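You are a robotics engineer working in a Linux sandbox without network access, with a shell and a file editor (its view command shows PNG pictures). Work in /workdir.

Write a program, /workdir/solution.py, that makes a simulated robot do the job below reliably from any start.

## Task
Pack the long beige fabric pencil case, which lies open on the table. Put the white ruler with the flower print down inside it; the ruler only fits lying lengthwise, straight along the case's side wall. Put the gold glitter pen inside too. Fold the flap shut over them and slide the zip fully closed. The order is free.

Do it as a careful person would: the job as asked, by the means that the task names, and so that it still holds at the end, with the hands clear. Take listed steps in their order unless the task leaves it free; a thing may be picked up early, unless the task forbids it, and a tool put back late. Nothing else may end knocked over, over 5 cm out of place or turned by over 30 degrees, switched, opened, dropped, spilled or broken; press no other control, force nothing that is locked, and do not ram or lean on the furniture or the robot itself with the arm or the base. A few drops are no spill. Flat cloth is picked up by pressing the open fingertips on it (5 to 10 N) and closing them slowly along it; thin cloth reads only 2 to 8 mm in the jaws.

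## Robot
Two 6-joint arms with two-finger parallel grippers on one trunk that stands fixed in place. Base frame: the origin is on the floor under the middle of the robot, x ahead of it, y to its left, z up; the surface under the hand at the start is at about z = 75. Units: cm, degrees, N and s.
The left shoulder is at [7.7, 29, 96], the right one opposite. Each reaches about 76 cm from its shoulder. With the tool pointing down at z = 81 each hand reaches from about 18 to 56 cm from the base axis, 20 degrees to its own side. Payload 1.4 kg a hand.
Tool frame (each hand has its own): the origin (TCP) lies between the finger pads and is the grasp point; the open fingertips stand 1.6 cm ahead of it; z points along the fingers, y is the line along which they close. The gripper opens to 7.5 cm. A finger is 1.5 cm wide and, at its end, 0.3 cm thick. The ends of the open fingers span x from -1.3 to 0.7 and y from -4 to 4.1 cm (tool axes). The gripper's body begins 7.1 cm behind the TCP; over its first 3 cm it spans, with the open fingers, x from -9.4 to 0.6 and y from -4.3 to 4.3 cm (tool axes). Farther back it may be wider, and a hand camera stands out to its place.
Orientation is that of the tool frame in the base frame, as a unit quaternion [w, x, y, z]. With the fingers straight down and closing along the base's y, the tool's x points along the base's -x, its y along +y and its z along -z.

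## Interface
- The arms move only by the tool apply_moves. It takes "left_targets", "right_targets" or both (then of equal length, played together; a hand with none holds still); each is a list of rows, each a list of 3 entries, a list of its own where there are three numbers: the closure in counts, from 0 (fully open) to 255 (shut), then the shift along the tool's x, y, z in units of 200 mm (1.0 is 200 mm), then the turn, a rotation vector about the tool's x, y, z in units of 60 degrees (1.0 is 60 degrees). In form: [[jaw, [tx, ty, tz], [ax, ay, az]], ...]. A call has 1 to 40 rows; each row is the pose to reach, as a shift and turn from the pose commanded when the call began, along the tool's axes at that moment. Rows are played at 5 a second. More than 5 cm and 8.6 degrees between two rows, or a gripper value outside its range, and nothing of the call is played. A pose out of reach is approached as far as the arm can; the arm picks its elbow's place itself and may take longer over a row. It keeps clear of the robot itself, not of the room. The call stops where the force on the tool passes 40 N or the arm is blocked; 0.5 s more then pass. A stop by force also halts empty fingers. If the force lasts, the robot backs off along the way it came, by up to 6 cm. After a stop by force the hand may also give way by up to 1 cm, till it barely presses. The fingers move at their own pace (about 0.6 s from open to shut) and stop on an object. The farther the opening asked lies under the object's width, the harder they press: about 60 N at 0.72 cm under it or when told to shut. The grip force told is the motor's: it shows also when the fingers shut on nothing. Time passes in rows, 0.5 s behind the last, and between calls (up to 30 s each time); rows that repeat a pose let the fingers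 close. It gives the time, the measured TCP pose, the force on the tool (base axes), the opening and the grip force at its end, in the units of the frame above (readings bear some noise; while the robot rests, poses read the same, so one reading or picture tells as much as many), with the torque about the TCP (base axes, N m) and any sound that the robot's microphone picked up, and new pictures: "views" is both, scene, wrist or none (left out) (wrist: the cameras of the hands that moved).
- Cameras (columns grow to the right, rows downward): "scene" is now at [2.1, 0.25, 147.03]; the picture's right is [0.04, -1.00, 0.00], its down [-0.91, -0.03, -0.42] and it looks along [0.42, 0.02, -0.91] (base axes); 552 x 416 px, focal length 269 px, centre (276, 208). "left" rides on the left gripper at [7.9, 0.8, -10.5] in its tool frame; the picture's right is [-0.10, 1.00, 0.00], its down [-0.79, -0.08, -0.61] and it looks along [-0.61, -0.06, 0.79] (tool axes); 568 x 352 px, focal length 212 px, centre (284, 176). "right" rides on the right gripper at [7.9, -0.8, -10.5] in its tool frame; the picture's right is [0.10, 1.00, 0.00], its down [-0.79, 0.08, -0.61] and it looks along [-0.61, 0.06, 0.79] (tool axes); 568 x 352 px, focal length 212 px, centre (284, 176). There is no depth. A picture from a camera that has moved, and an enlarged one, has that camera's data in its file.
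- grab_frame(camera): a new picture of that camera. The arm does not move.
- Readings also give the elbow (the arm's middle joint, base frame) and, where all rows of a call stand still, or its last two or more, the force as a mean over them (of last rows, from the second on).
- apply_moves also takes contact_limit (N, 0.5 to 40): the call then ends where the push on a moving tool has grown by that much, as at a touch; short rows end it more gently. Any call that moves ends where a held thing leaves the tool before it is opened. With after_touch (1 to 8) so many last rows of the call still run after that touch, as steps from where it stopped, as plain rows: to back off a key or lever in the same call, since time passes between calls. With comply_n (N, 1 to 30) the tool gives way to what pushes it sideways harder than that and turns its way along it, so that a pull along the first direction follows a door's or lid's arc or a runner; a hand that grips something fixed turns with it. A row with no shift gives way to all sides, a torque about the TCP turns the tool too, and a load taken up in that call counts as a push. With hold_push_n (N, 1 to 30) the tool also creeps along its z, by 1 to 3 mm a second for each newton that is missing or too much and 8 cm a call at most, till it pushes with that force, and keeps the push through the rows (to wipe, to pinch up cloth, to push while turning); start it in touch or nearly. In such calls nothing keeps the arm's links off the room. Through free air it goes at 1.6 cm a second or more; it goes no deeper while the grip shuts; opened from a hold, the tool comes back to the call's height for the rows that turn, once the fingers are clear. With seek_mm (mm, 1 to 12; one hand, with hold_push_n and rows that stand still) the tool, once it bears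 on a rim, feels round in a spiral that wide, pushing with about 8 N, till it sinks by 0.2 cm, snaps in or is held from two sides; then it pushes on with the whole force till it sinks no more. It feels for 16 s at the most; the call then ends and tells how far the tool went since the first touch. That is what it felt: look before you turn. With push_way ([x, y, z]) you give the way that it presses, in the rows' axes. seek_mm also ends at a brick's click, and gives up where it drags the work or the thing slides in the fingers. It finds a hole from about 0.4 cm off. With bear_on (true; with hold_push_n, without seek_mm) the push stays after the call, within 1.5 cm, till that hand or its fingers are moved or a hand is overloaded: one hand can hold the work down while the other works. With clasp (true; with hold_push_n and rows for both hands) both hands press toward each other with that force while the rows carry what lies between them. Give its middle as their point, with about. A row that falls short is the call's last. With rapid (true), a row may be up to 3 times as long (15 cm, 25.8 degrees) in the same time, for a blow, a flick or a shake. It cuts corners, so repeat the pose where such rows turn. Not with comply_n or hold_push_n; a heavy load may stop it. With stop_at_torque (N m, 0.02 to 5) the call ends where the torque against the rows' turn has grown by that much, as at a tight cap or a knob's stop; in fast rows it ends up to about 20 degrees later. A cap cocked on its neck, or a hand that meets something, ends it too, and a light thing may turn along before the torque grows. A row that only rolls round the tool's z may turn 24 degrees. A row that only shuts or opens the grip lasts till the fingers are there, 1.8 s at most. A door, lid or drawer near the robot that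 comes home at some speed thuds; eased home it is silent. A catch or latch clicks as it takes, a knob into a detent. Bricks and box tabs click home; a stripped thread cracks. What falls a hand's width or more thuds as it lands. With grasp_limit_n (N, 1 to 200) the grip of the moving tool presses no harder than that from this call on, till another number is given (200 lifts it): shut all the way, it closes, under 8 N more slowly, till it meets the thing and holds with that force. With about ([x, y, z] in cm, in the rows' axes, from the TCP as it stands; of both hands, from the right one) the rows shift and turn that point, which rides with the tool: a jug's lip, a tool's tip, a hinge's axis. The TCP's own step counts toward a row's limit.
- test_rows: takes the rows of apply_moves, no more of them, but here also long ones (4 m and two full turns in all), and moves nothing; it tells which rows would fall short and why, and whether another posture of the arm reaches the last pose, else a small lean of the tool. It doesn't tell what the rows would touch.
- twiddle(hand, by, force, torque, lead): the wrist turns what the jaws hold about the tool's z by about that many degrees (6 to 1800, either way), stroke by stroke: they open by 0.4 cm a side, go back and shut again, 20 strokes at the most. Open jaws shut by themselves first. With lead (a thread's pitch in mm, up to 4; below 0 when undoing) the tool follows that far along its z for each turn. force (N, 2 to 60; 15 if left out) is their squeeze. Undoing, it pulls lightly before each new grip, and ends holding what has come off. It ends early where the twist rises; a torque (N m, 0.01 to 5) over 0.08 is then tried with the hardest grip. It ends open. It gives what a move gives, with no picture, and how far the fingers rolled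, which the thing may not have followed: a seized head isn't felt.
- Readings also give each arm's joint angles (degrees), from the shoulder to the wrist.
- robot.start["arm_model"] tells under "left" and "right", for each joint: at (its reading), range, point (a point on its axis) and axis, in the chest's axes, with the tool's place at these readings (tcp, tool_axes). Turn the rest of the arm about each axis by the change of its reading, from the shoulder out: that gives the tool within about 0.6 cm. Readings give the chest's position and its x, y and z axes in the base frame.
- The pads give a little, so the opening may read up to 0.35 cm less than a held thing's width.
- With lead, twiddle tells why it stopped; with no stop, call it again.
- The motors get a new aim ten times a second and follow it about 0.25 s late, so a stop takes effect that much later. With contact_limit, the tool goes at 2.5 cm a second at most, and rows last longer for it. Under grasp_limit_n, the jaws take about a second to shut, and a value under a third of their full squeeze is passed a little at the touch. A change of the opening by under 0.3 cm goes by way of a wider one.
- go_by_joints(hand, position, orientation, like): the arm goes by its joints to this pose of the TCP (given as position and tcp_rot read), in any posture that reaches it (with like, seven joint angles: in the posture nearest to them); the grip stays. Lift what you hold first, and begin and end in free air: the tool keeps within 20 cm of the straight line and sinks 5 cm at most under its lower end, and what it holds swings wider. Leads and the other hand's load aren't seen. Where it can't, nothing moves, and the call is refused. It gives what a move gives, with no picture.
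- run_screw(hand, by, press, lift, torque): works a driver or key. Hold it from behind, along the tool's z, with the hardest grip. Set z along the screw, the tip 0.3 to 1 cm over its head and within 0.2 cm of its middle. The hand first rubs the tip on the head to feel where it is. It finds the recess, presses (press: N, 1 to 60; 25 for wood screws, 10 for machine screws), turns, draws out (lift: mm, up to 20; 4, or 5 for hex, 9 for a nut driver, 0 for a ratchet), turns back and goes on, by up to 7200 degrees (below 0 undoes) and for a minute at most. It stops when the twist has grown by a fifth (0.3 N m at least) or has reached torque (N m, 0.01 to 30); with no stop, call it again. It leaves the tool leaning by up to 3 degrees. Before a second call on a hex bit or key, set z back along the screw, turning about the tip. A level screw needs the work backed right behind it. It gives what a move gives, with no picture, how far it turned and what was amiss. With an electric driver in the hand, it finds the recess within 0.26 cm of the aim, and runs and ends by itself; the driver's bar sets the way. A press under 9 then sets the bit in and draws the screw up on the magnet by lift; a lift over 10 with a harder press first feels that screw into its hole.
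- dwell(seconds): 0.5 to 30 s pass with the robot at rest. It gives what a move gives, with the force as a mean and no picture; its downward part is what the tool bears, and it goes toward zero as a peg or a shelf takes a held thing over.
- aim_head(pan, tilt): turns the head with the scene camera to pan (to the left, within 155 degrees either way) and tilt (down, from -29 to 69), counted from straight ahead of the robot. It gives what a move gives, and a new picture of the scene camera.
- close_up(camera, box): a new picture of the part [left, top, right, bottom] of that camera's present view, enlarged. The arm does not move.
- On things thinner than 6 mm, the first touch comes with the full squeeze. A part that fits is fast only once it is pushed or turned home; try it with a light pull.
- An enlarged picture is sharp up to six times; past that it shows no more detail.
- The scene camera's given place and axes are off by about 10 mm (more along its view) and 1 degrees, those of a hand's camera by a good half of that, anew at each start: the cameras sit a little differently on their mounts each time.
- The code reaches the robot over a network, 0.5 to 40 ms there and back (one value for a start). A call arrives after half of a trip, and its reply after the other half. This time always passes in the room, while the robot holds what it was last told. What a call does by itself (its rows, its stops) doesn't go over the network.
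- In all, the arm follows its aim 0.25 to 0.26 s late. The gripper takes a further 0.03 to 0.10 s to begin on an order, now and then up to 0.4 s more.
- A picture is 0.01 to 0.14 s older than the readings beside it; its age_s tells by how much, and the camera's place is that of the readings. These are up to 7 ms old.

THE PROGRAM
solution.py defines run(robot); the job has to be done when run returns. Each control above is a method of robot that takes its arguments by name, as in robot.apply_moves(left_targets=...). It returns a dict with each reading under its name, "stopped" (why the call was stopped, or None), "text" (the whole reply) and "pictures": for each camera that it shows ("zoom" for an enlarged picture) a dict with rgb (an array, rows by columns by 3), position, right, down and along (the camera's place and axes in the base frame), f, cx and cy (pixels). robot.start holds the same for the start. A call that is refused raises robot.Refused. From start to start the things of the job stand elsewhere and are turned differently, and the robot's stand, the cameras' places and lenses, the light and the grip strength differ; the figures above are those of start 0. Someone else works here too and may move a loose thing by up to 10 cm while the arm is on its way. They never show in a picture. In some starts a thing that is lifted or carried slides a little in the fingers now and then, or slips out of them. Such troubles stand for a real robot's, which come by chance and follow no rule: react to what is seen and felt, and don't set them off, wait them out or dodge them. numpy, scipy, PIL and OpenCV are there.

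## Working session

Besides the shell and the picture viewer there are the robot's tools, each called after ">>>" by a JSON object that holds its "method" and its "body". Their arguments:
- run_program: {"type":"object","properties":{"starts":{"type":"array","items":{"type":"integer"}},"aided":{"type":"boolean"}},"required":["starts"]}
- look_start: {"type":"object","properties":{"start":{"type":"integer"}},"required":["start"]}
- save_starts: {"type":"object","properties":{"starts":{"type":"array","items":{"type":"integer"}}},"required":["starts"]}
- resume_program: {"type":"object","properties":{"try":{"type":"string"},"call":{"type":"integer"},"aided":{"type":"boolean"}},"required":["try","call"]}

Start 0 reads:
t: 0.0
left_position: [31.1, 12.3, 98.14]
left_tcp_rot: [0.002, 0.001, 1.0, 0.003]
left_ft_force: [0.3, 0.6, -0.3]
left_ft_torque: [0.0, 0.0, 0.02]
left_finger_gap: 7.5
left_finger_force: 0.0
left_joint angles: [31.2, 15.7, 0.0, 86.3, 77.9, 90.4, 31.0]
left_elbow: [13.6, 25.32, 121.39]
right_position: [30.22, -13.98, 98.12]
right_tcp_rot: [0.001, -0.001, 1.0, 0.004]
right_ft_force: [0.4, -0.7, 0.3]
right_ft_torque: [0.02, 0.01, -0.02]
right_finger_gap: 7.49
right_finger_force: 0.1
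right_joint angles: [29.1, 11.9, 0.0, 91.0, 76.7, 89.7, 29.0]
right_elbow: [12.69, -26.52, 121.8]
chest position: [0.0, -0.03, 95.99]
chest axes: [[1.0, -0.0002, 0.0], [0.0002, 1.0, 0.0], [0.0, 0.0, 1.0]]
head pan, tilt: [2.1, 65.0]
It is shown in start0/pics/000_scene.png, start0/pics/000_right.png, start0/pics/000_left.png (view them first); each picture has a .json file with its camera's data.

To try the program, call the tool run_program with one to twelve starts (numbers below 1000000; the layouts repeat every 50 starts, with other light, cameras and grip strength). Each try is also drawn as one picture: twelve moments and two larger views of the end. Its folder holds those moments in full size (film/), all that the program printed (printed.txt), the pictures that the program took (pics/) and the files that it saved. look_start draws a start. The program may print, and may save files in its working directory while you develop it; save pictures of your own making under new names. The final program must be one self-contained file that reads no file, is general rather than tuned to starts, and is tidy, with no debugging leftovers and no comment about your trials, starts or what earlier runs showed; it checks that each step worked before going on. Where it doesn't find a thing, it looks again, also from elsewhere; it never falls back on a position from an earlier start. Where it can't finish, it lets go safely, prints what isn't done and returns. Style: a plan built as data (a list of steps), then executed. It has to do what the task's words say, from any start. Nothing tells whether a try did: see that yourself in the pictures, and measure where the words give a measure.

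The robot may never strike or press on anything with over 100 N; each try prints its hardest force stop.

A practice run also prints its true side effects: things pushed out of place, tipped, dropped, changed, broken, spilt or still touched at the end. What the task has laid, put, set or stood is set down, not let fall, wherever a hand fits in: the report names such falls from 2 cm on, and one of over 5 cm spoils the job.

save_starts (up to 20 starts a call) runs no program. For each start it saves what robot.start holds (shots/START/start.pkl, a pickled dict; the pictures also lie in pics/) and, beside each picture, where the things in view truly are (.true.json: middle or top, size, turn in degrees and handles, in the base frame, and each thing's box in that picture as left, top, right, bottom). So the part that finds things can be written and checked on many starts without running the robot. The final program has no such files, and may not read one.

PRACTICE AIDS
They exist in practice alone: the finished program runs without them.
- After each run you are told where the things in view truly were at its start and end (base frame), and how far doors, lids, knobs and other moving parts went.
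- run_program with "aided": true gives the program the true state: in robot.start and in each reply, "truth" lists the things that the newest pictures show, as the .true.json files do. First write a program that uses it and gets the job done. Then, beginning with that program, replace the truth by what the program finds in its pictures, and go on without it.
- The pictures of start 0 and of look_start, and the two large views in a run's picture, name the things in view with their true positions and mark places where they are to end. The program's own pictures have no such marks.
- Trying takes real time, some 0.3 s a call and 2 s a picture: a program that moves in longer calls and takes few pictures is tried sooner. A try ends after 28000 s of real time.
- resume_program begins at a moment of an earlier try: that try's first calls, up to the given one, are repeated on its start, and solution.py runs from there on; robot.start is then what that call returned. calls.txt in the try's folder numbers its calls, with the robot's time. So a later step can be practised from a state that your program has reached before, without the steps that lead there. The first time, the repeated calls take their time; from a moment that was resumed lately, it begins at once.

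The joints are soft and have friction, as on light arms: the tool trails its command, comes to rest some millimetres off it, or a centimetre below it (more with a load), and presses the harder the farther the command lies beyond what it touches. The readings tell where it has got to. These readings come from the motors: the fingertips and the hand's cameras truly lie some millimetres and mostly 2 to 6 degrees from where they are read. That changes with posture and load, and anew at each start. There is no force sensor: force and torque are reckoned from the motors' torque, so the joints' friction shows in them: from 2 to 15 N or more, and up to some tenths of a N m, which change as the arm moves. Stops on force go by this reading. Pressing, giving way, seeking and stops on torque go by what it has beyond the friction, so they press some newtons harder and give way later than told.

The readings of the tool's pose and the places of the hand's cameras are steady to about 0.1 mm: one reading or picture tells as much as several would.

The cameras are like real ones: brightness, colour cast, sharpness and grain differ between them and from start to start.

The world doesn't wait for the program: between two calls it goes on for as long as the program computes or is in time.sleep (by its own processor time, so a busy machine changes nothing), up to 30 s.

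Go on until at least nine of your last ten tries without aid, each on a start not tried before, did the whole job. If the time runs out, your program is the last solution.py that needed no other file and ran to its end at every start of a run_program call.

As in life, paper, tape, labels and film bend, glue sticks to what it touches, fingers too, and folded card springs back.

```bash
cd /workdir; ls -laR . | head -50; cat start0/pics/*.json; nproc; free -g; python3 -c "import cv2, scipy, numpy, sys; print(cv2.__version__, scipy.__version__, numpy.__version__, sys.version)"; pip list 2>/dev/null
```

```text
.:
total 16
drwxr-xr-x  4 agent agent 4096 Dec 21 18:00 .
drwxr-xr-x 22 root  root  4096 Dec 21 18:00 ..
drwxr-xr-x  2 agent agent 4096 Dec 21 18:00 pics
drwxr-xr-x  3 agent agent 4096 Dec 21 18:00 start0

./pics:
total 8
drwxr-xr-x 2 agent agent 4096 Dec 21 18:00 .
drwxr-xr-x 4 agent agent 4096 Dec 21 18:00 ..

./start0:
total 12
drwxr-xr-x 3 agent agent 4096 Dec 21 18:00 .
drwxr-xr-x 4 agent agent 4096 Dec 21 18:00 ..
drwxr-xr-x 2 agent agent 4096 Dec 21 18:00 pics

./start0/pics:
total 908
drwxr-xr-x 2 agent agent   4096 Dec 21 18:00 .
drwxr-xr-x 3 agent agent   4096 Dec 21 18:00 ..
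-rw-r--r-- 1 agent agent    194 Jan  1  1970 000_left.json
-rw-r--r-- 1 agent agent 278746 Jan  1  1970 000_left.png
-rw-r--r-- 1 agent agent    195 Jan  1  1970 000_right.json
-rw-r--r-- 1 agent agent 306046 Jan  1  1970 000_right.png
-rw-r--r-- 1 agent agent    193 Jan  1  1970 000_scene.json
-rw-r--r-- 1 agent agent 316927 Jan  1  1970 000_scene.png
{"position": [23.01, 13.01, 108.56], "right": [0.1002, 0.995, 0.0045], "down": [0.7837, -0.0817, 0.6157], "along": [0.613, -0.0582, -0.788], "f": 211.9, "cx": 284.0, "cy": 176.0, "age_s": 0.045}{"position": [22.35, -14.91, 108.56], "right": [-0.099, 0.9951, 0.0065], "down": [0.7854, 0.0741, 0.6146], "along": [0.6111, 0.066, -0.7888], "f": 211.9, "cx": 284.0, "cy": 176.0, "age_s": 0.027}{"position": [2.1, 0.25, 147.03], "right": [0.0372, -0.9993, 0.0], "down": [-0.9056, -0.0337, -0.4229], "along": [0.4226, 0.0157, -0.9062], "f": 268.6, "cx": 276.0, "cy": 208.0, "age_s": 0.049}2
               total        used        free      shared  buff/cache   available
Mem:               3           0           3           0           0           3
Swap:              0           0           0
4.12.0 1.16.1 2.3.5 3.13.15 (main, Aug  5 2026, 12:25:43) [GCC 15.3.0]
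```

View /workdir/start0/pics/000_scene.png

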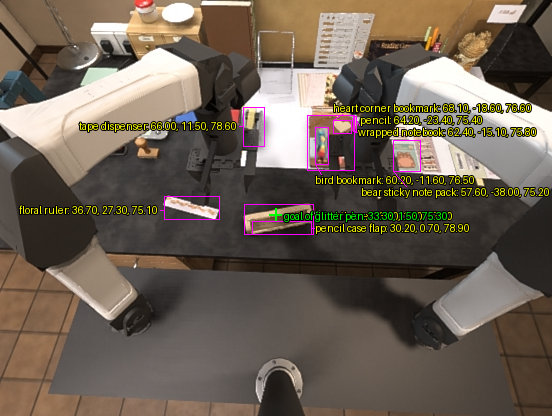

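View /workdir/start0/pics/000_right.png

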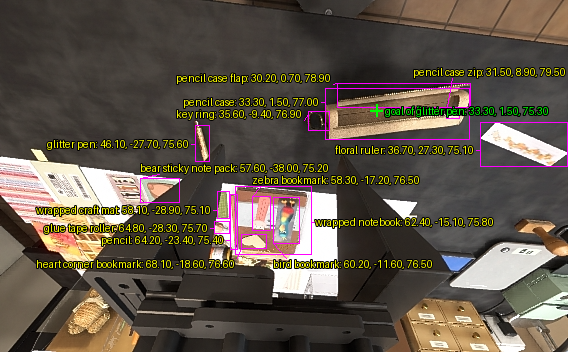

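View /workdir/start0/pics/000_left.png

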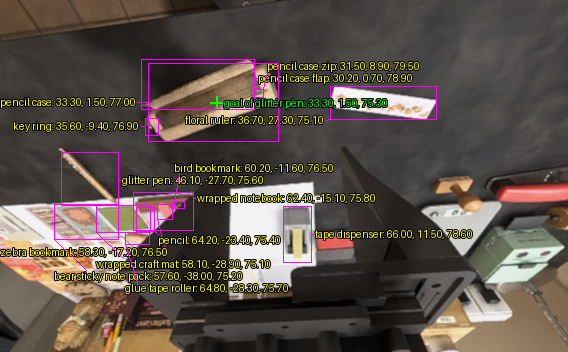

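>>> {"method": "save_starts", "body": {"starts": [0,1,2,3,4,5,6,7,8,9,10,11,12,13,14,15,16,17,18,19]}}

```text
shots/0: start.pkl, pics/000_scene.true.json, pics/000_right.true.json, pics/000_left.true.json
shots/1: start.pkl, pics/000_scene.true.json, pics/000_right.true.json, pics/000_left.true.json
shots/2: start.pkl, pics/000_scene.true.json, pics/000_right.true.json, pics/000_left.true.json
shots/3: start.pkl, pics/000_scene.true.json, pics/000_right.true.json, pics/000_left.true.json
shots/4: start.pkl, pics/000_scene.true.json, pics/000_right.true.json, pics/000_left.true.json
shots/5: start.pkl, pics/000_scene.true.json, pics/000_right.true.json, pics/000_left.true.json
shots/6: start.pkl, pics/000_scene.true.json, pics/000_right.true.json, pics/000_left.true.json
shots/7: start.pkl, pics/000_scene.true.json, pics/000_right.true.json, pics/000_left.true.json
shots/8: start.pkl, pics/000_scene.true.json, pics/000_right.true.json, pics/000_left.true.json
shots/9: start.pkl, pics/000_scene.true.json, pics/000_right.true.json, pics/000_left.true.json
shots/10: start.pkl, pics/000_scene.true.json, pics/000_right.true.json, pics/000_left.true.json
shots/11: start.pkl, pics/000_scene.true.json, pics/000_right.true.json, pics/000_left.true.json
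shots/12: start.pkl, pics/000_scene.true.json, pics/000_right.true.json, pics/000_left.true.json
shots/13: start.pkl, pics/000_scene.true.json, pics/000_right.true.json, pics/000_left.true.json
shots/14: start.pkl, pics/000_scene.true.json, pics/000_right.true.json, pics/000_left.true.json
shots/15: start.pkl, pics/000_scene.true.json, pics/000_right.true.json, pics/000_left.true.json
shots/16: start.pkl, pics/000_scene.true.json, pics/000_right.true.json, pics/000_left.true.json
shots/17: start.pkl, pics/000_scene.true.json, pics/000_right.true.json, pics/000_left.true.json
shots/18: start.pkl, pics/000_scene.true.json, pics/000_right.true.json, pics/000_left.true.json
shots/19: start.pkl, pics/000_scene.true.json, pics/000_right.true.json, pics/000_left.true.json
```

>>> {"method": "look_start", "body": {"start": 1}}

```text
t: 0.0
left_position: [30.96, 12.32, 98.2]
left_tcp_rot: [0.0, 0.001, 1.0, -0.003]
left_ft_force: [-1.5, -0.3, 0.1]
left_ft_torque: [0.0, 0.05, 0.02]
left_finger_gap: 7.54
left_finger_force: 0.0
left_joint angles: [31.0, 15.4, 0.0, 86.7, 77.8, 89.8, 30.9]
left_elbow: [13.61, 25.52, 121.32]
right_position: [30.26, -13.82, 98.13]
right_tcp_rot: [-0.002, -0.002, 1.0, 0.003]
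right_ft_force: [-0.9, 0.3, 0.2]
right_ft_torque: [-0.01, 0.04, 0.01]
right_finger_gap: 7.49
right_finger_force: 0.0
right_joint angles: [29.3, 12.5, 0.0, 90.4, 77.1, 89.7, 29.2]
right_elbow: [12.56, -26.06, 121.91]
chest position: [-0.02, -0.01, 96.02]
chest axes: [[1.0, -0.0002, 0.0], [0.0002, 1.0, 0.0], [0.0, 0.0, 1.0]]
head pan, tilt: [11.5, 55.5]
pictures: runs/002_start1/pics/000_scene.png, runs/002_start1/pics/000_right.png, runs/002_start1/pics/000_left.png
```

```bash
cd /workdir; ls -R shots/0 runs; cat shots/0/pics/000_scene.true.json; echo; cat shots/0/pics/000_right.true.json; echo; python3 -c "
import pickle
s=pickle.load(open('shots/0/start.pkl','rb'))
for k,v in s.items():
    if k!='pictures': print(k, v)
for k,v in s['pictures'].items():
    print(k,{a:(b if a!='rgb' else b.shape) for a,b in v.items()})
"
```

```text
runs:
002_start1

runs/002_start1:
pics

runs/002_start1/pics:
000_left.json
000_left.png
000_right.json
000_right.png
000_scene.json
000_scene.png

shots/0:
pics
start.pkl

shots/0/pics:
000_left.json
000_left.png
000_left.true.json
000_right.json
000_right.png
000_right.true.json
000_scene.json
000_scene.png
000_scene.true.json
{"time_s": 0.0, "things": [{"name": "floral ruler", "centre": [36.7, 27.3, 75.1], "size": [3.1, 16.4, 0.2], "yaw": -14.0, "tilt": 0, "foot_top_z": [75.0, 75.2], "box": [164, 196, 219, 219]}, {"name": "pencil case", "top": [33.3, 1.5, 75.3], "size": [17.0, 3.8], "yaw": -76.0}, {"name": "glitter pen", "centre": [46.1, -27.7, 75.6], "size": [13.7, 1.1, 1.2], "yaw": 6.0, "tilt": 0, "foot_top_z": [75.0, 76.3]}, {"name": "pencil case flap", "centre": [30.2, 0.7, 78.9], "handles": [[29.6, 0.6, 79.5]], "moves": "turns", "axis": [0.24, -0.97, 0.0], "pivot": [31.1, 1.0, 78.1], "now": 110.0, "shut_open": [0.0, 110.0], "box":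 [252, 221, 311, 234]}, {"name": "pencil case zip", "centre": [31.5, 8.9, 79.5], "handles": [[31.6, 8.5, 79.6]], "moves": "slides", "axis": [-0.24, 0.97, 0.0], "now": 16.0, "shut_open": [0.0, 16.0]}, {"name": "key ring", "centre": [35.6, -9.4, 76.9], "moves": "turns", "axis": [-0.97, -0.24, 0.0], "pivot": [35.6, -7.6, 78.8], "now": -0.2, "shut_open": [-5.0, 110.0]}, {"name": "pencil case", "centre": [33.3, 1.5, 77.0], "size": [18.4, 4.7, 4.0], "yaw": -76.0, "tilt": 0, "foot_top_z": [75.0, 79.0], "box": [244, 204, 313, 234]}, {"name": "zebra bookmark", "centre": [58.3, -17.2, 76.5], "size": [3.7, 10.8, 0.1], "yaw": -90.0, "tilt": 0, "foot_top_z": [76.5, 76.6]}, {"name": "bird bookmark", "centre": [60.2, -11.6, 76.5], "size": [4.1, 15.1, 0.0], "yaw": -90.0, "tilt": 0, "foot_top_z": [76.5, 76.5], "box": [315, 127, 328, 164]}, {"name": "wrapped craft mat", "centre": [58.1, -28.9, 75.1], "size": [8.3, 8.3, 0.2], "yaw": -91.0, "tilt": 0, "foot_top_z": [75.0, 75.3]}, {"name": "wrapped notebook", "centre": [62.4, -15.1, 75.8], "size": [14.6, 20.9, 1.5], "yaw": -90.0, "tilt": 0, "foot_top_z": [75.0, 76.5], "box": [307, 115, 354, 170]}, {"name": "tape dispenser", "centre": [66.0, 11.5, 78.6], "size": [15.0, 5.8, 7.2], "yaw": -4.0, "tilt": 0, "foot_top_z": [75.0, 82.2], "box": [243, 107, 264, 146]}, {"name": "pencil", "centre": [64.2, -23.4, 75.4], "size": [19.4, 0.7, 0.8], "yaw": -180.0, "tilt": 30, "foot_top_z": [74.9, 75.9], "box": [353, 116, 356, 131]}, {"name": "bear sticky note pack", "centre": [57.6, -38.0, 75.2], "size": [8.3, 10.4, 0.3], "yaw": -90.0, "tilt": 0, "foot_top_z": [75.0, 75.4], "box": [393, 140, 420, 171]}, {"name": "glue tape roller", "centre": [64.8, -28.3, 75.7], "size": [7.0, 3.7, 1.4], "yaw": -90.0, "tilt": 0, "foot_top_z": [75.0, 76.5]}, {"name": "heart corner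 bookmark", "centre": [68.1, -18.6, 76.6], "size": [6.0, 5.6, 0.3], "yaw": -90.0, "tilt": 0, "foot_top_z": [76.5, 76.8], "box": [333, 120, 351, 133]}]}
{"time_s": 0.0, "things": [{"name": "floral ruler", "centre": [36.7, 27.3, 75.1], "size": [3.1, 16.4, 0.2], "yaw": -14.0, "tilt": 0, "foot_top_z": [75.0, 75.2], "box": [480, 122, 567, 166]}, {"name": "pencil case", "top": [33.3, 1.5, 75.3], "size": [17.0, 3.8], "yaw": -76.0}, {"name": "glitter pen", "centre": [46.1, -27.7, 75.6], "size": [13.7, 1.1, 1.2], "yaw": 6.0, "tilt": 0, "foot_top_z": [75.0, 76.3], "box": [195, 125, 209, 161]}, {"name": "pencil case flap", "centre": [30.2, 0.7, 78.9], "handles": [[29.6, 0.6, 79.5]], "moves": "turns", "axis": [0.24, -0.97, 0.0], "pivot": [31.1, 1.0, 78.1], "now": 110.0, "shut_open": [0.0, 110.0], "box": [337, 83, 470, 107]}, {"name": "pencil case zip", "centre": [31.5, 8.9, 79.5], "handles": [[31.6, 8.5, 79.6]], "moves": "slides", "axis": [-0.24, 0.97, 0.0], "now": 16.0, "shut_open": [0.0, 16.0], "box": [446, 112, 459, 118]}, {"name": "key ring", "centre": [35.6, -9.4, 76.9], "moves": "turns", "axis": [-0.97, -0.24, 0.0], "pivot": [35.6, -7.6, 78.8], "now": -0.2, "shut_open": [-5.0, 110.0], "box": [308, 111, 329, 130]}, {"name": "pencil case", "centre": [33.3, 1.5, 77.0], "size": [18.4, 4.7, 4.0], "yaw": -76.0, "tilt": 0, "foot_top_z": [75.0, 79.0], "box": [325, 88, 469, 139]}, {"name": "zebra bookmark", "centre": [58.3, -17.2, 76.5], "size": [3.7, 10.8, 0.1], "yaw": -90.0, "tilt": 0, "foot_top_z": [76.5, 76.6], "box": [252, 196, 270, 230]}, {"name": "bird bookmark", "centre": [60.2, -11.6, 76.5], "size": [4.1, 15.1, 0.0], "yaw": -90.0, "tilt": 0, "foot_top_z": [76.5, 76.5], "box": [273, 197, 299, 243]}, {"name": "wrapped craft mat", "centre": [58.1, -28.9, 75.1], "size": [8.3, 8.3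, 0.2], "yaw": -91.0, "tilt": 0, "foot_top_z": [75.0, 75.3], "box": [217, 191, 229, 218]}, {"name": "wrapped notebook", "centre": [62.4, -15.1, 75.8], "size": [14.6, 20.9, 1.5], "yaw": -90.0, "tilt": 0, "foot_top_z": [75.0, 76.5], "box": [235, 186, 311, 254]}, {"name": "tape dispenser", "centre": [66.0, 11.5, 78.6], "size": [15.0, 5.8, 7.2], "yaw": -4.0, "tilt": 0, "foot_top_z": [75.0, 82.2]}, {"name": "pencil", "centre": [64.2, -23.4, 75.4], "size": [19.4, 0.7, 0.8], "yaw": -180.0, "tilt": 30, "foot_top_z": [74.9, 75.9], "box": [230, 194, 237, 249]}, {"name": "bear sticky note pack", "centre": [57.6, -38.0, 75.2], "size": [8.3, 10.4, 0.3], "yaw": -90.0, "tilt": 0, "foot_top_z": [75.0, 75.4], "box": [140, 178, 179, 202]}, {"name": "glue tape roller", "centre": [64.8, -28.3, 75.7], "size": [7.0, 3.7, 1.4], "yaw": -90.0, "tilt": 0, "foot_top_z": [75.0, 76.5], "box": [214, 221, 229, 233]}, {"name": "heart corner bookmark", "centre": [68.1, -18.6, 76.6], "size": [6.0, 5.6, 0.3], "yaw": -90.0, "tilt": 0, "foot_top_z": [76.5, 76.8], "box": [241, 234, 266, 248]}]}
stopped None
text t: 0.0
left_position: [31.1, 12.3, 98.14]
left_tcp_rot: [0.002, 0.001, 1.0, 0.003]
left_ft_force: [0.3, 0.6, -0.3]
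left_ft_torque: [0.0, 0.0, 0.02]
left_finger_gap: 7.5
left_finger_force: 0.0
left_joint angles: [31.2, 15.7, 0.0, 86.3, 77.9, 90.4, 31.0]
left_elbow: [13.6, 25.32, 121.39]
right_position: [30.22, -13.98, 98.12]
right_tcp_rot: [0.001, -0.001, 1.0, 0.004]
right_ft_force: [0.4, -0.7, 0.3]
right_ft_torque: [0.02, 0.01, -0.02]
right_finger_gap: 7.49
right_finger_force: 0.1
right_joint angles: [29.1, 11.9, 0.0, 91.0, 76.7, 89.7, 29.0]
right_elbow: [12.69, -26.52, 121.8]
chest position: [0.0, -0.03, 95.99]
chest axes: [[1.0, -0.0002, 0.0], [0.0002, 1.0, 0.0], [0.0, 0.0, 1.0]]
head pan, tilt: [2.1, 65.0]
t 0.0
left_position [31.1, 12.3, 98.14]
left_tcp_rot [0.002, 0.001, 1.0, 0.003]
left_ft_force [0.3, 0.6, -0.3]
left_ft_torque [0.0, 0.0, 0.02]
left_finger_gap 7.5
left_finger_force 0.0
left_joint angles [31.2, 15.7, 0.0, 86.3, 77.9, 90.4, 31.0]
left_elbow [13.6, 25.32, 121.39]
right_position [30.22, -13.98, 98.12]
right_tcp_rot [0.001, -0.001, 1.0, 0.004]
right_ft_force [0.4, -0.7, 0.3]
right_ft_torque [0.02, 0.01, -0.02]
right_finger_gap 7.49
right_finger_force 0.1
right_joint angles [29.1, 11.9, 0.0, 91.0, 76.7, 89.7, 29.0]
right_elbow [12.69, -26.52, 121.8]
chest position [0.0, -0.03, 95.99]
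chest axes [[1.0, -0.0002, 0.0], [0.0002, 1.0, 0.0], [0.0, 0.0, 1.0]]
head pan, tilt [2.1, 65.0]
arm_model {'left': {'at': [31.16, 15.72, 0.0, 86.29, 77.92, 90.36, 31.02], 'range': [[-148.0, 173.0], [-88.0, 118.0], [0.0, 0.0], [2.0, 175.0], [-88.0, 88.0], [2.0, 178.0], [-118.0, 118.0]], 'point': [[6.0, 30.0, -4.09], [7.71, 28.96, 0.0], [7.71, 28.96, 0.0], [13.83, 25.26, 25.41], [35.4, 12.22, 26.18], [38.79, 10.17, 18.79], [35.43, 12.23, 15.25]], 'axis': [[0.0, 0.0, -1.0], [0.5174, 0.8557, 0.0], [0.0, 0.0, 0.0], [0.5174, 0.8557, 0.0], [0.5174, 0.8557, 0.0], [0.8557, -0.5174, 0.0013], [-0.0044, -0.0046, 1.0]], 'slides': [False, False, False, False, False, False, False], 'tcp': [31.09, 12.3, 2.14], 'tool_axes': [[-1.0, 0.0023, -0.0043], [0.0023, 1.0, 0.0047], [0.0044, 0.0046, -1.0]]}, 'right': {'at': [29.09, 11.94, 0.0, 91.05, 76.72, 89.68, 28.99], 'range': [[-148.0, 173.0], [-88.0, 118.0], [0.0, 0.0], [2.0, 175.0], [-88.0, 88.0], [2.0, 178.0], [-118.0, 118.0]], 'point': [[6.0, -30.0, -4.09], [7.75, -29.03, 0.0], [7.75, -29.03, 0.0], [12.52, -26.37, 25.83], [34.56, -14.11, 26.17], [38.04, -12.17, 18.79], [34.6, -14.06, 15.24]], 'axis': [[0.0, 0.0, 1.0], [-0.4862, 0.8738, 0.0], [0.0, 0.0, 0.0], [-0.4862, 0.8738, 0.0], [-0.4862, 0.8738, 0.0], [-0.8738, -0.4862, -0.0053], [0.0018, 0.0075, -1.0]], 'slides': [False, False, False, False, False, False, False], 'tcp': [30.22, -13.97, 2.13], 'tool_axes': [[-1.0, -0.0018, -0.0019], [-0.0018, 1.0, 0.0075], [0.0018, 0.0075, -1.0]]}}
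scene {'position': array([  2.1 ,   0.25, 147.03]), 'right': array([ 0.0372, -0.9993,  0.    ]), 'down': array([-0.9056, -0.0337, -0.4229]), 'along': array([ 0.4226,  0.0157, -0.9062]), 'f': 268.6, 'cx': 276.0, 'cy': 208.0, 'age_s': 0.049, 'rgb': (416, 552, 3)}
right {'position': array([ 22.35, -14.91, 108.56]), 'right': array([-0.099 ,  0.9951,  0.0065]), 'down': array([0.7854, 0.0741, 0.6146]), 'along': array([ 0.6111,  0.066 , -0.7888]), 'f': 211.9, 'cx': 284.0, 'cy': 176.0, 'age_s': 0.027, 'rgb': (352, 568, 3)}
left {'position': array([ 23.01,  13.01, 108.56]), 'right': array([0.1002, 0.995 , 0.0045]), 'down': array([ 0.7837, -0.0817,  0.6157]), 'along': array([ 0.613 , -0.0582, -0.788 ]), 'f': 211.9, 'cx': 284.0, 'cy': 176.0, 'age_s': 0.045, 'rgb': (352, 568, 3)}
```

View /workdir/runs/002_start1/pics/000_scene.png

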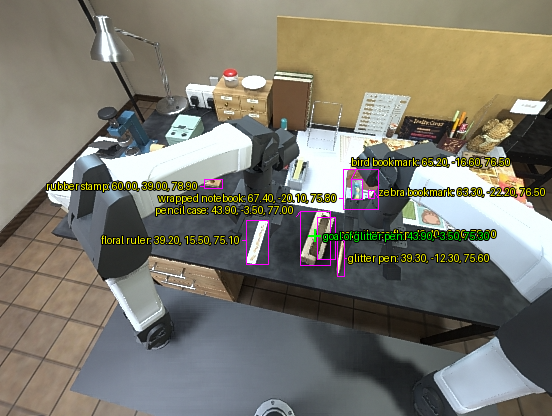

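>>> {"method": "save_starts", "body": {"starts": [20,21,22,23,24,25,26,27,28,29,30,31,32,33,34,35,36,37,38,39]}}

```text
shots/20: start.pkl, pics/000_scene.true.json, pics/000_right.true.json, pics/000_left.true.json
shots/21: start.pkl, pics/000_scene.true.json, pics/000_right.true.json, pics/000_left.true.json
shots/22: start.pkl, pics/000_scene.true.json, pics/000_right.true.json, pics/000_left.true.json
shots/23: start.pkl, pics/000_scene.true.json, pics/000_right.true.json, pics/000_left.true.json
shots/24: start.pkl, pics/000_scene.true.json, pics/000_right.true.json, pics/000_left.true.json
shots/25: start.pkl, pics/000_scene.true.json, pics/000_right.true.json, pics/000_left.true.json
shots/26: start.pkl, pics/000_scene.true.json, pics/000_right.true.json, pics/000_left.true.json
shots/27: start.pkl, pics/000_scene.true.json, pics/000_right.true.json, pics/000_left.true.json
shots/28: start.pkl, pics/000_scene.true.json, pics/000_right.true.json, pics/000_left.true.json
shots/29: start.pkl, pics/000_scene.true.json, pics/000_right.true.json, pics/000_left.true.json
shots/30: start.pkl, pics/000_scene.true.json, pics/000_right.true.json, pics/000_left.true.json
shots/31: start.pkl, pics/000_scene.true.json, pics/000_right.true.json, pics/000_left.true.json
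shots/32: start.pkl, pics/000_scene.true.json, pics/000_right.true.json, pics/000_left.true.json
shots/33: start.pkl, pics/000_scene.true.json, pics/000_right.true.json, pics/000_left.true.json
shots/34: start.pkl, pics/000_scene.true.json, pics/000_right.true.json, pics/000_left.true.json
shots/35: start.pkl, pics/000_scene.true.json, pics/000_right.true.json, pics/000_left.true.json
shots/36: start.pkl, pics/000_scene.true.json, pics/000_right.true.json, pics/000_left.true.json
shots/37: start.pkl, pics/000_scene.true.json, pics/000_right.true.json, pics/000_left.true.json
shots/38: start.pkl, pics/000_scene.true.json, pics/000_right.true.json, pics/000_left.true.json
shots/39: start.pkl, pics/000_scene.true.json, pics/000_right.true.json, pics/000_left.true.json
```

>>> {"method": "save_starts", "body": {"starts": [40,41,42,43,44,45,46,47,48,49]}}

```text
shots/40: start.pkl, pics/000_scene.true.json, pics/000_right.true.json, pics/000_left.true.json
shots/41: start.pkl, pics/000_scene.true.json, pics/000_right.true.json, pics/000_left.true.json
shots/42: start.pkl, pics/000_scene.true.json, pics/000_right.true.json, pics/000_left.true.json
shots/43: start.pkl, pics/000_scene.true.json, pics/000_right.true.json, pics/000_left.true.json
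shots/44: start.pkl, pics/000_scene.true.json, pics/000_right.true.json, pics/000_left.true.json
shots/45: start.pkl, pics/000_scene.true.json, pics/000_right.true.json, pics/000_left.true.json
shots/46: start.pkl, pics/000_scene.true.json, pics/000_right.true.json, pics/000_left.true.json
shots/47: start.pkl, pics/000_scene.true.json, pics/000_right.true.json, pics/000_left.true.json
shots/48: start.pkl, pics/000_scene.true.json, pics/000_right.true.json, pics/000_left.true.json
shots/49: start.pkl, pics/000_scene.true.json, pics/000_right.true.json, pics/000_left.true.json
```

```bash
cd /workdir; cat > tab.py <<'E'
import json,glob,pickle,numpy as np
for s in range(50):
    T={}
    for c in ['scene','left','right']:
        try: d=json.load(open(f'shots/{s}/pics/000_{c}.true.json'))
        except: continue
        for t in d['things']:
            n=t['name']
            if 'top' in t: n+='_top'
            T[n]=t
    def f(n):
        t=T.get(n)
        if not t: return 'none'
        return f"{t['centre']} y{t.get('yaw')} {t.get('size')}"
    fl=T.get('pencil case flap',{}); z=T.get('pencil case zip',{})
    print(s,'C',f('pencil case'),'R',f('floral ruler'),'P',f('glitter pen'),'F',fl.get('now'),fl.get('axis'),'Z',z.get('now'),z.get('shut_open'))
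E
python3 tab.py
```

```text
0 C [33.3, 1.5, 77.0] y-76.0 [18.4, 4.7, 4.0] R [36.7, 27.3, 75.1] y-14.0 [3.1, 16.4, 0.2] P [46.1, -27.7, 75.6] y6.0 [13.7, 1.1, 1.2] F 110.0 [0.24, -0.97, 0.0] Z 16.0 [0.0, 16.0]
1 C [43.9, -3.5, 77.0] y-10.0 [18.4, 4.7, 4.0] R [39.2, 15.5, 75.1] y-91.0 [3.1, 16.4, 0.2] P [39.3, -12.3, 75.6] y175.0 [13.7, 1.1, 1.2] F 110.0 [0.99, -0.17, 0.0] Z 16.0 [0.0, 16.0]
2 C [42.9, 8.8, 77.0] y60.0 [18.4, 4.7, 4.0] R [38.1, 26.3, 75.1] y-178.0 [3.1, 16.4, 0.2] P [32.8, -13.0, 75.6] y117.0 [13.7, 1.1, 1.2] F 110.0 [0.5, 0.87, 0.0] Z 16.0 [0.0, 16.0]
3 C [55.0, -5.0, 77.0] y-90.0 [18.4, 4.7, 4.0] R [43.5, 9.4, 75.1] y-100.0 [3.1, 16.4, 0.2] P [47.1, -6.2, 75.6] y67.0 [13.7, 1.1, 1.2] F 110.0 [0.0, -1.0, 0.0] Z None None
4 C [41.5, -11.4, 77.0] y45.0 [18.4, 4.7, 4.0] R [29.7, 19.5, 75.1] y79.0 [3.1, 16.4, 0.2] P [35.9, -28.4, 75.6] y124.0 [13.7, 1.1, 1.2] F 110.0 [0.7, 0.71, 0.0] Z 16.0 [0.0, 16.0]
5 C [46.3, -1.4, 77.0] y157.0 [18.4, 4.7, 4.0] R [32.7, 14.5, 75.1] y145.0 [3.1, 16.4, 0.2] P [31.0, -15.2, 75.6] y76.0 [13.7, 1.1, 1.2] F 110.0 [-0.92, 0.39, 0.0] Z None None
6 C [38.9, -4.9, 77.0] y-94.0 [18.4, 4.7, 4.0] R [28.5, 6.6, 75.1] y-169.0 [3.1, 16.4, 0.2] P [46.1, -28.1, 75.6] y-150.0 [13.7, 1.1, 1.2] F 110.0 [-0.08, -1.0, 0.0] Z 16.0 [0.0, 16.0]
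7 C [38.5, -12.4, 77.0] y-150.0 [18.4, 4.7, 4.0] R [46.8, 15.3, 75.1] y-62.0 [3.1, 16.4, 0.2] P [43.4, -26.0, 75.6] y-173.0 [13.7, 1.1, 1.2] F 110.0 [-0.87, -0.5, 0.0] Z 16.0 [0.0, 16.0]
8 C [33.4, -10.2, 77.0] y-98.0 [18.4, 4.7, 4.0] R [47.4, 17.9, 75.1] y-98.0 [3.1, 16.4, 0.2] P [32.3, -27.9, 75.6] y-99.0 [13.7, 1.1, 1.2] F 110.0 [-0.14, -0.99, 0.0] Z 16.0 [0.0, 16.0]
9 C [50.1, 3.3, 77.0] y83.0 [18.4, 4.7, 4.0] R [43.4, -2.9, 75.1] y-7.0 [3.1, 16.4, 0.2] P [37.2, -30.9, 75.6] y96.0 [13.7, 1.1, 1.2] F 110.0 [0.12, 0.99, 0.0] Z None None
10 C [39.4, -9.3, 77.0] y-148.0 [18.4, 4.7, 4.0] R [32.7, 22.0, 75.1] y60.0 [3.1, 16.4, 0.2] P [29.6, -26.3, 75.6] y-29.0 [13.7, 1.1, 1.2] F 110.0 [-0.85, -0.53, 0.0] Z None None
11 C [50.7, -12.4, 77.0] y174.0 [18.4, 4.7, 4.0] R [46.4, 5.0, 75.1] y-56.0 [3.1, 16.4, 0.2] P [39.3, -27.2, 75.6] y-152.0 [13.7, 1.1, 1.2] F 110.0 [-0.99, 0.11, 0.0] Z None None
12 C [39.6, 2.6, 77.0] y-122.0 [18.4, 4.7, 4.0] R [40.7, 25.4, 75.1] y121.0 [3.1, 16.4, 0.2] P [26.3, -6.5, 75.6] y88.0 [13.7, 1.1, 1.2] F 110.0 [-0.53, -0.85, 0.0] Z 16.0 [0.0, 16.0]
13 C [38.6, -5.4, 77.0] y-23.0 [18.4, 4.7, 4.0] R [43.3, 26.9, 75.1] y-47.0 [3.1, 16.4, 0.2] P [39.1, -22.0, 75.6] y-57.0 [13.7, 1.1, 1.2] F 110.0 [0.92, -0.39, 0.0] Z 16.0 [0.0, 16.0]
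14 C [46.5, 8.3, 77.0] y-120.0 [18.4, 4.7, 4.0] R [33.4, 8.2, 75.1] y-33.0 [3.1, 16.4, 0.2] P [49.3, -8.3, 75.6] y-34.0 [13.7, 1.1, 1.2] F 110.0 [-0.5, -0.86, 0.0] Z None None
15 C [45.7, 3.6, 77.0] y91.0 [18.4, 4.7, 4.0] R [41.2, 23.9, 75.1] y176.0 [3.1, 16.4, 0.2] P [44.5, -18.4, 75.6] y27.0 [13.7, 1.1, 1.2] F 110.0 [-0.02, 1.0, 0.0] Z None None
16 C [36.2, 6.5, 77.0] y-32.0 [18.4, 4.7, 4.0] R [28.5, 24.1, 75.1] y-58.0 [3.1, 16.4, 0.2] P [42.1, -9.3, 75.6] y-173.0 [13.7, 1.1, 1.2] F 110.0 [0.85, -0.53, 0.0] Z 16.0 [0.0, 16.0]
17 C [48.3, -9.2, 77.0] y109.0 [18.4, 4.7, 4.0] R [32.8, 8.1, 75.1] y29.0 [3.1, 16.4, 0.2] P [40.6, -27.8, 75.6] y87.0 [13.7, 1.1, 1.2] F 110.0 [-0.32, 0.95, 0.0] Z None None
18 C [51.9, -10.2, 77.0] y-86.0 [18.4, 4.7, 4.0] R [37.6, 21.3, 75.1] y-79.0 [3.1, 16.4, 0.2] P [43.3, -9.3, 75.6] y91.0 [13.7, 1.1, 1.2] F 110.0 [0.08, -1.0, 0.0] Z None None
19 C [40.1, 5.1, 77.0] y3.0 [18.4, 4.7, 4.0] R [35.9, 26.8, 75.1] y-171.0 [3.1, 16.4, 0.2] P [36.1, -23.0, 75.6] y-19.0 [13.7, 1.1, 1.2] F 110.0 [1.0, 0.06, 0.0] Z 16.0 [0.0, 16.0]
20 C [47.6, 15.6, 77.0] y125.0 [18.4, 4.7, 4.0] R [48.3, 28.2, 75.1] y105.0 [3.1, 16.4, 0.2] P [42.3, -17.8, 75.6] y-12.0 [13.7, 1.1, 1.2] F 110.0 [-0.58, 0.82, 0.0] Z None None
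21 C [44.0, 5.8, 77.0] y-52.0 [18.4, 4.7, 4.0] R [35.8, 31.1, 75.1] y6.0 [3.1, 16.4, 0.2] P [33.9, -0.4, 75.6] y-96.0 [13.7, 1.1, 1.2] F 110.0 [0.62, -0.78, 0.0] Z 16.0 [0.0, 16.0]
22 C [40.5, -1.8, 77.0] y33.0 [18.4, 4.7, 4.0] R [39.8, 26.1, 75.1] y-137.0 [3.1, 16.4, 0.2] P [47.4, -16.4, 75.6] y-38.0 [13.7, 1.1, 1.2] F 110.0 [0.84, 0.54, 0.0] Z 16.0 [0.0, 16.0]
23 C [46.5, 2.5, 77.0] y-166.0 [18.4, 4.7, 4.0] R [39.8, 26.4, 75.1] y-94.0 [3.1, 16.4, 0.2] P [52.7, -18.0, 75.6] y-105.0 [13.7, 1.1, 1.2] F 110.0 [-0.97, -0.25, 0.0] Z None None
24 C [48.0, -5.2, 77.0] y-159.0 [18.4, 4.7, 4.0] R [48.0, 17.8, 75.1] y-173.0 [3.1, 16.4, 0.2] P [42.1, -28.3, 75.6] y102.0 [13.7, 1.1, 1.2] F 110.0 [-0.94, -0.35, 0.0] Z None None
25 C [37.6, 3.3, 77.0] y-25.0 [18.4, 4.7, 4.0] R [39.8, 22.2, 75.1] y64.0 [3.1, 16.4, 0.2] P [42.2, -13.5, 75.6] y74.0 [13.7, 1.1, 1.2] F 110.0 [0.91, -0.42, 0.0] Z 16.0 [0.0, 16.0]
26 C [51.8, 12.0, 77.0] y-99.0 [18.4, 4.7, 4.0] R [37.0, 25.2, 75.1] y102.0 [3.1, 16.4, 0.2] P [32.7, -5.1, 75.6] y-76.0 [13.7, 1.1, 1.2] F 110.0 [-0.16, -0.99, 0.0] Z None None
27 C [52.5, -5.5, 77.0] y89.0 [18.4, 4.7, 4.0] R [39.9, 33.2, 75.1] y-92.0 [3.1, 16.4, 0.2] P [39.0, 0.8, 75.6] y-162.0 [13.7, 1.1, 1.2] F 110.0 [0.02, 1.0, 0.0] Z None None
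28 C [38.1, 3.2, 77.0] y172.0 [18.4, 4.7, 4.0] R [47.6, 26.9, 75.1] y106.0 [3.1, 16.4, 0.2] P [31.6, -14.2, 75.6] y-121.0 [13.7, 1.1, 1.2] F 110.0 [-0.99, 0.14, 0.0] Z None None
29 C [41.9, 11.4, 77.0] y85.0 [18.4, 4.7, 4.0] R [44.0, 31.3, 75.1] y-55.0 [3.1, 16.4, 0.2] P [51.5, -7.4, 75.6] y172.0 [13.7, 1.1, 1.2] F 110.0 [0.09, 1.0, 0.0] Z 16.0 [0.0, 16.0]
30 C [54.4, 12.3, 77.0] y-147.0 [18.4, 4.7, 4.0] R [53.0, 30.7, 75.1] y-9.0 [3.1, 16.4, 0.2] P [45.8, -6.6, 75.6] y118.0 [13.7, 1.1, 1.2] F 110.0 [-0.84, -0.55, 0.0] Z None None
31 C [48.1, 1.1, 77.0] y-13.0 [18.4, 4.7, 4.0] R [40.4, 16.4, 75.1] y171.0 [3.1, 16.4, 0.2] P [39.5, -24.4, 75.6] y71.0 [13.7, 1.1, 1.2] F 110.0 [0.97, -0.23, 0.0] Z 16.0 [0.0, 16.0]
32 C [51.3, 2.4, 77.0] y81.0 [18.4, 4.7, 4.0] R [42.5, 20.0, 75.1] y-4.0 [3.1, 16.4, 0.2] P [32.7, -14.7, 75.6] y-149.0 [13.7, 1.1, 1.2] F 110.0 [0.16, 0.99, 0.0] Z None None
33 C [48.1, -5.5, 77.0] y161.0 [18.4, 4.7, 4.0] R [47.6, 26.7, 75.1] y19.0 [3.1, 16.4, 0.2] P [55.4, -26.2, 75.6] y-73.0 [13.7, 1.1, 1.2] F 110.0 [-0.95, 0.32, 0.0] Z None None
34 C [34.4, 4.5, 77.0] y-151.0 [18.4, 4.7, 4.0] R [35.4, 25.2, 75.1] y105.0 [3.1, 16.4, 0.2] P [40.7, -17.4, 75.6] y-147.0 [13.7, 1.1, 1.2] F 110.0 [-0.87, -0.49, 0.0] Z 16.0 [0.0, 16.0]
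35 C [42.0, -7.0, 77.0] y-160.0 [18.4, 4.7, 4.0] R [37.8, 23.9, 75.1] y152.0 [3.1, 16.4, 0.2] P [45.4, -20.9, 75.6] y178.0 [13.7, 1.1, 1.2] F 110.0 [-0.94, -0.34, 0.0] Z None None
36 C [51.7, 3.9, 77.0] y177.0 [18.4, 4.7, 4.0] R [41.9, 24.0, 75.1] y-30.0 [3.1, 16.4, 0.2] P [44.9, -9.1, 75.6] y109.0 [13.7, 1.1, 1.2] F 110.0 [-1.0, 0.06, 0.0] Z None None
37 C [40.5, 0.5, 77.0] y-142.0 [18.4, 4.7, 4.0] R [58.1, 26.3, 75.1] y25.0 [3.1, 16.4, 0.2] P [45.2, -22.2, 75.6] y-5.0 [13.7, 1.1, 1.2] F 110.0 [-0.79, -0.61, 0.0] Z None None
38 C [47.0, 11.9, 77.0] y89.0 [18.4, 4.7, 4.0] R [31.6, 18.9, 75.1] y105.0 [3.1, 16.4, 0.2] P [33.8, -8.7, 75.6] y94.0 [13.7, 1.1, 1.2] F 110.0 [0.02, 1.0, 0.0] Z None None
39 C [43.0, -0.6, 77.0] y169.0 [18.4, 4.7, 4.0] R [36.7, 18.8, 75.1] y49.0 [3.1, 16.4, 0.2] P [45.0, -13.3, 75.6] y-107.0 [13.7, 1.1, 1.2] F 110.0 [-0.98, 0.19, 0.0] Z None None
40 C [45.0, -9.4, 77.0] y127.0 [18.4, 4.7, 4.0] R [38.9, 12.5, 75.1] y-169.0 [3.1, 16.4, 0.2] P [47.0, -32.9, 75.6] y-144.0 [13.7, 1.1, 1.2] F 110.0 [-0.61, 0.8, 0.0] Z None None
41 C [55.0, 5.0, 77.0] y-90.0 [18.4, 4.7, 4.0] R [37.5, 15.3, 75.1] y-34.0 [3.1, 16.4, 0.2] P [45.6, -11.4, 75.6] y25.0 [13.7, 1.1, 1.2] F 110.0 [0.0, -1.0, 0.0] Z None None
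42 C [34.8, -6.0, 77.0] y161.0 [18.4, 4.7, 4.0] R [44.4, 11.4, 75.1] y-39.0 [3.1, 16.4, 0.2] P [43.1, -20.4, 75.6] y158.0 [13.7, 1.1, 1.2] F 110.0 [-0.95, 0.32, 0.0] Z 16.0 [0.0, 16.0]
43 C [46.7, 6.3, 77.0] y-81.0 [18.4, 4.7, 4.0] R [32.5, 8.4, 75.1] y37.0 [3.1, 16.4, 0.2] P [39.5, -23.6, 75.6] y-59.0 [13.7, 1.1, 1.2] F 110.0 [0.16, -0.99, 0.0] Z None None
44 C [46.1, 8.4, 77.0] y-139.0 [18.4, 4.7, 4.0] R [32.6, 23.4, 75.1] y162.0 [3.1, 16.4, 0.2] P [44.7, -11.4, 75.6] y-58.0 [13.7, 1.1, 1.2] F 110.0 [-0.75, -0.66, 0.0] Z None None
45 C [39.1, -11.9, 77.0] y115.0 [18.4, 4.7, 4.0] R [41.2, 8.8, 75.1] y-42.0 [3.1, 16.4, 0.2] P [39.2, -34.8, 75.6] y-108.0 [13.7, 1.1, 1.2] F 110.0 [-0.43, 0.9, 0.0] Z 16.0 [0.0, 16.0]
46 C [43.7, 7.4, 77.0] y-175.0 [18.4, 4.7, 4.0] R [37.1, 18.6, 75.1] y124.0 [3.1, 16.4, 0.2] P [33.5, -10.8, 75.6] y99.0 [13.7, 1.1, 1.2] F 110.0 [-1.0, -0.09, 0.0] Z None None
47 C [43.7, -3.1, 77.0] y47.0 [18.4, 4.7, 4.0] R [54.6, 22.5, 75.1] y158.0 [3.1, 16.4, 0.2] P [54.3, -26.7, 75.6] y74.0 [13.7, 1.1, 1.2] F 110.0 [0.68, 0.74, 0.0] Z 16.0 [0.0, 16.0]
48 C [39.5, 4.4, 77.0] y-86.0 [18.4, 4.7, 4.0] R [50.4, 24.5, 75.1] y143.0 [3.1, 16.4, 0.2] P [46.5, -29.6, 75.6] y-45.0 [13.7, 1.1, 1.2] F 110.0 [0.06, -1.0, 0.0] Z 16.0 [0.0, 16.0]
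49 C [35.7, 2.3, 77.0] y-91.0 [18.4, 4.7, 4.0] R [44.7, 23.2, 75.1] y-174.0 [3.1, 16.4, 0.2] P [34.2, -14.6, 75.6] y116.0 [13.7, 1.1, 1.2] F 110.0 [-0.02, -1.0, 0.0] Z 16.0 [0.0, 16.0]
```

```bash
cd /workdir; cat > lib0.py <<'E'
import numpy as np, cv2, json, pickle
from scipy.spatial.transform import Rotation as Rot, Slerp

def quat_R(q): return Rot.from_quat([q[1],q[2],q[3],q[0]]).as_matrix()
def R_quat(R):
    x,y,z,w=Rot.from_matrix(R).as_quat(); return [w,x,y,z]
DOWN=np.diag([-1.,1.,-1.])
def Rz(a): return Rot.from_euler('z',a,degrees=True).as_matrix()
def Ry(a): return Rot.from_euler('y',a,degrees=True).as_matrix()
def Rx(a): return Rot.from_euler('x',a,degrees=True).as_matrix()
def project(pic,P):
    d=np.asarray(P,float)-pic['position']
    z=d@pic['along']
    return np.stack([pic['cx']+pic['f']*(d@pic['right'])/z, pic['cy']+pic['f']*(d@pic['down'])/z],-1)
class Arm:
    def __init__(s,robot,side):
        s.robot=robot; s.side=side; s.last=robot.start
        s.p,s.R=s.pose(); s.jaw=0
    def pose(s):
        return np.array(s.last[s.side+'_position'],float), quat_R(s.last[s.side+'_tcp_rot'])
    def rows(s,way,step=4.0,turn=8.0):
        rows=[];p0,R0=s.p,s.R
        for p,R,jaw in way:
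            rv=Rot.from_matrix(R0.T@R).as_rotvec()
            n=max(1,int(np.ceil(max(np.linalg.norm(p-p0)/step,np.degrees(np.linalg.norm(rv))/turn))))
            for i in range(1,n+1):
                pi=p0+(p-p0)*i/n; Ri=R0@Rot.from_rotvec(rv*i/n).as_matrix()
                rows.append((pi,Ri,jaw))
            p0,R0=p,R
        return rows
    def enc(s,rows):
        return [[int(j),(s.R.T@(p-s.p)/20).tolist(),(Rot.from_matrix(s.R.T@R).as_rotvec(degrees=True)/60).tolist()] for p,R,j in rows]
    def move(s,p=None,R=None,jaw=None,step=4.0,turn=8.0,hold=0,**kw):
        p=s.p if p is None else np.array(p,float); R=s.R if R is None else R; jaw=s.jaw if jaw is None else jaw
        rows=s.rows([(p,R,jaw)],step,turn); rows+= [rows[-1]]*hold
        while rows:
            part,rows=rows[:40],rows[40:]
            s.last=s.robot.apply_moves(**{s.side+'_targets':s.enc(part)},**kw)
            s.p,s.R,s.jaw=part[-1]
            if s.last['stopped']:
                print('stopped',s.last['stopped']); s.p,s.R=s.pose(); break
        return s.last
def truth(r):
    return {(t['name']+('_top' if 'top' in t else '')):t for t in r['truth']}
E
cat > ex1.py <<'E'
def run(robot):
    print(robot.start.keys())
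    print(robot.start['truth'])
    L=Arm(robot,'left'); Rr=Arm(robot,'right')
    c=np.array([33.3,1.5,77.])
    sc=robot.start['pictures']['scene']
    u,v=project(sc,c)
    r=robot.close_up(camera='scene',box=[int(u-46),int(v-35),int(u+46),int(v+35)])
    print(r['text'], r.keys(), {k:(x if k!='rgb' else x.shape) for k,x in r['pictures']['zoom'].items()})
    r=Rr.move([30,-28,98]); print(r['text'])
    r=L.move([38,8,90],views='wrist'); print(r['text'])
    def zoom(cam,P,w):
        pic=robot.grab_frame(camera=cam)['pictures'][cam]
        u,v=project(pic,P); h=w*352/568
        b=[max(0,int(u-w/2)),max(0,int(v-h/2)),min(568,int(u+w/2)),min(352,int(v+h/2))]
        r=robot.close_up(camera=cam,box=b)
        print(b,{k:(x if k!='rgb' else x.shape) for k,x in r['pictures']['zoom'].items()})
    zoom('left',[31.6,8.5,79.6],110)
    r=L.move([36,3,88],Rz(14)@DOWN); print(r['text'])
    zoom('left',c,300)
    r=L.move([31.5,10,85],Rz(-76)@DOWN); print(r['text'])
    zoom('left',[31.6,8.5,79.6],110)
    r=L.move([31.5,10,85],Rz(104-360+270)@DOWN); 
    r=L.move([31.5,10,85],Rz(104)@DOWN); print(r['text'])
    zoom('left',[31.6,8.5,79.6],110)
    r=L.move([36.7,27.3,88],Rz(0)@DOWN); print(r['text'])
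    zoom('left',[36.7,27.3,75],200)
    r=Rr.move([44,-27,88]); print(r['text'])
    zoom('right',[46.1,-27.7,75.6],200)
E
cat lib0.py ex1.py > solution.py
```

```text
(no output)
```

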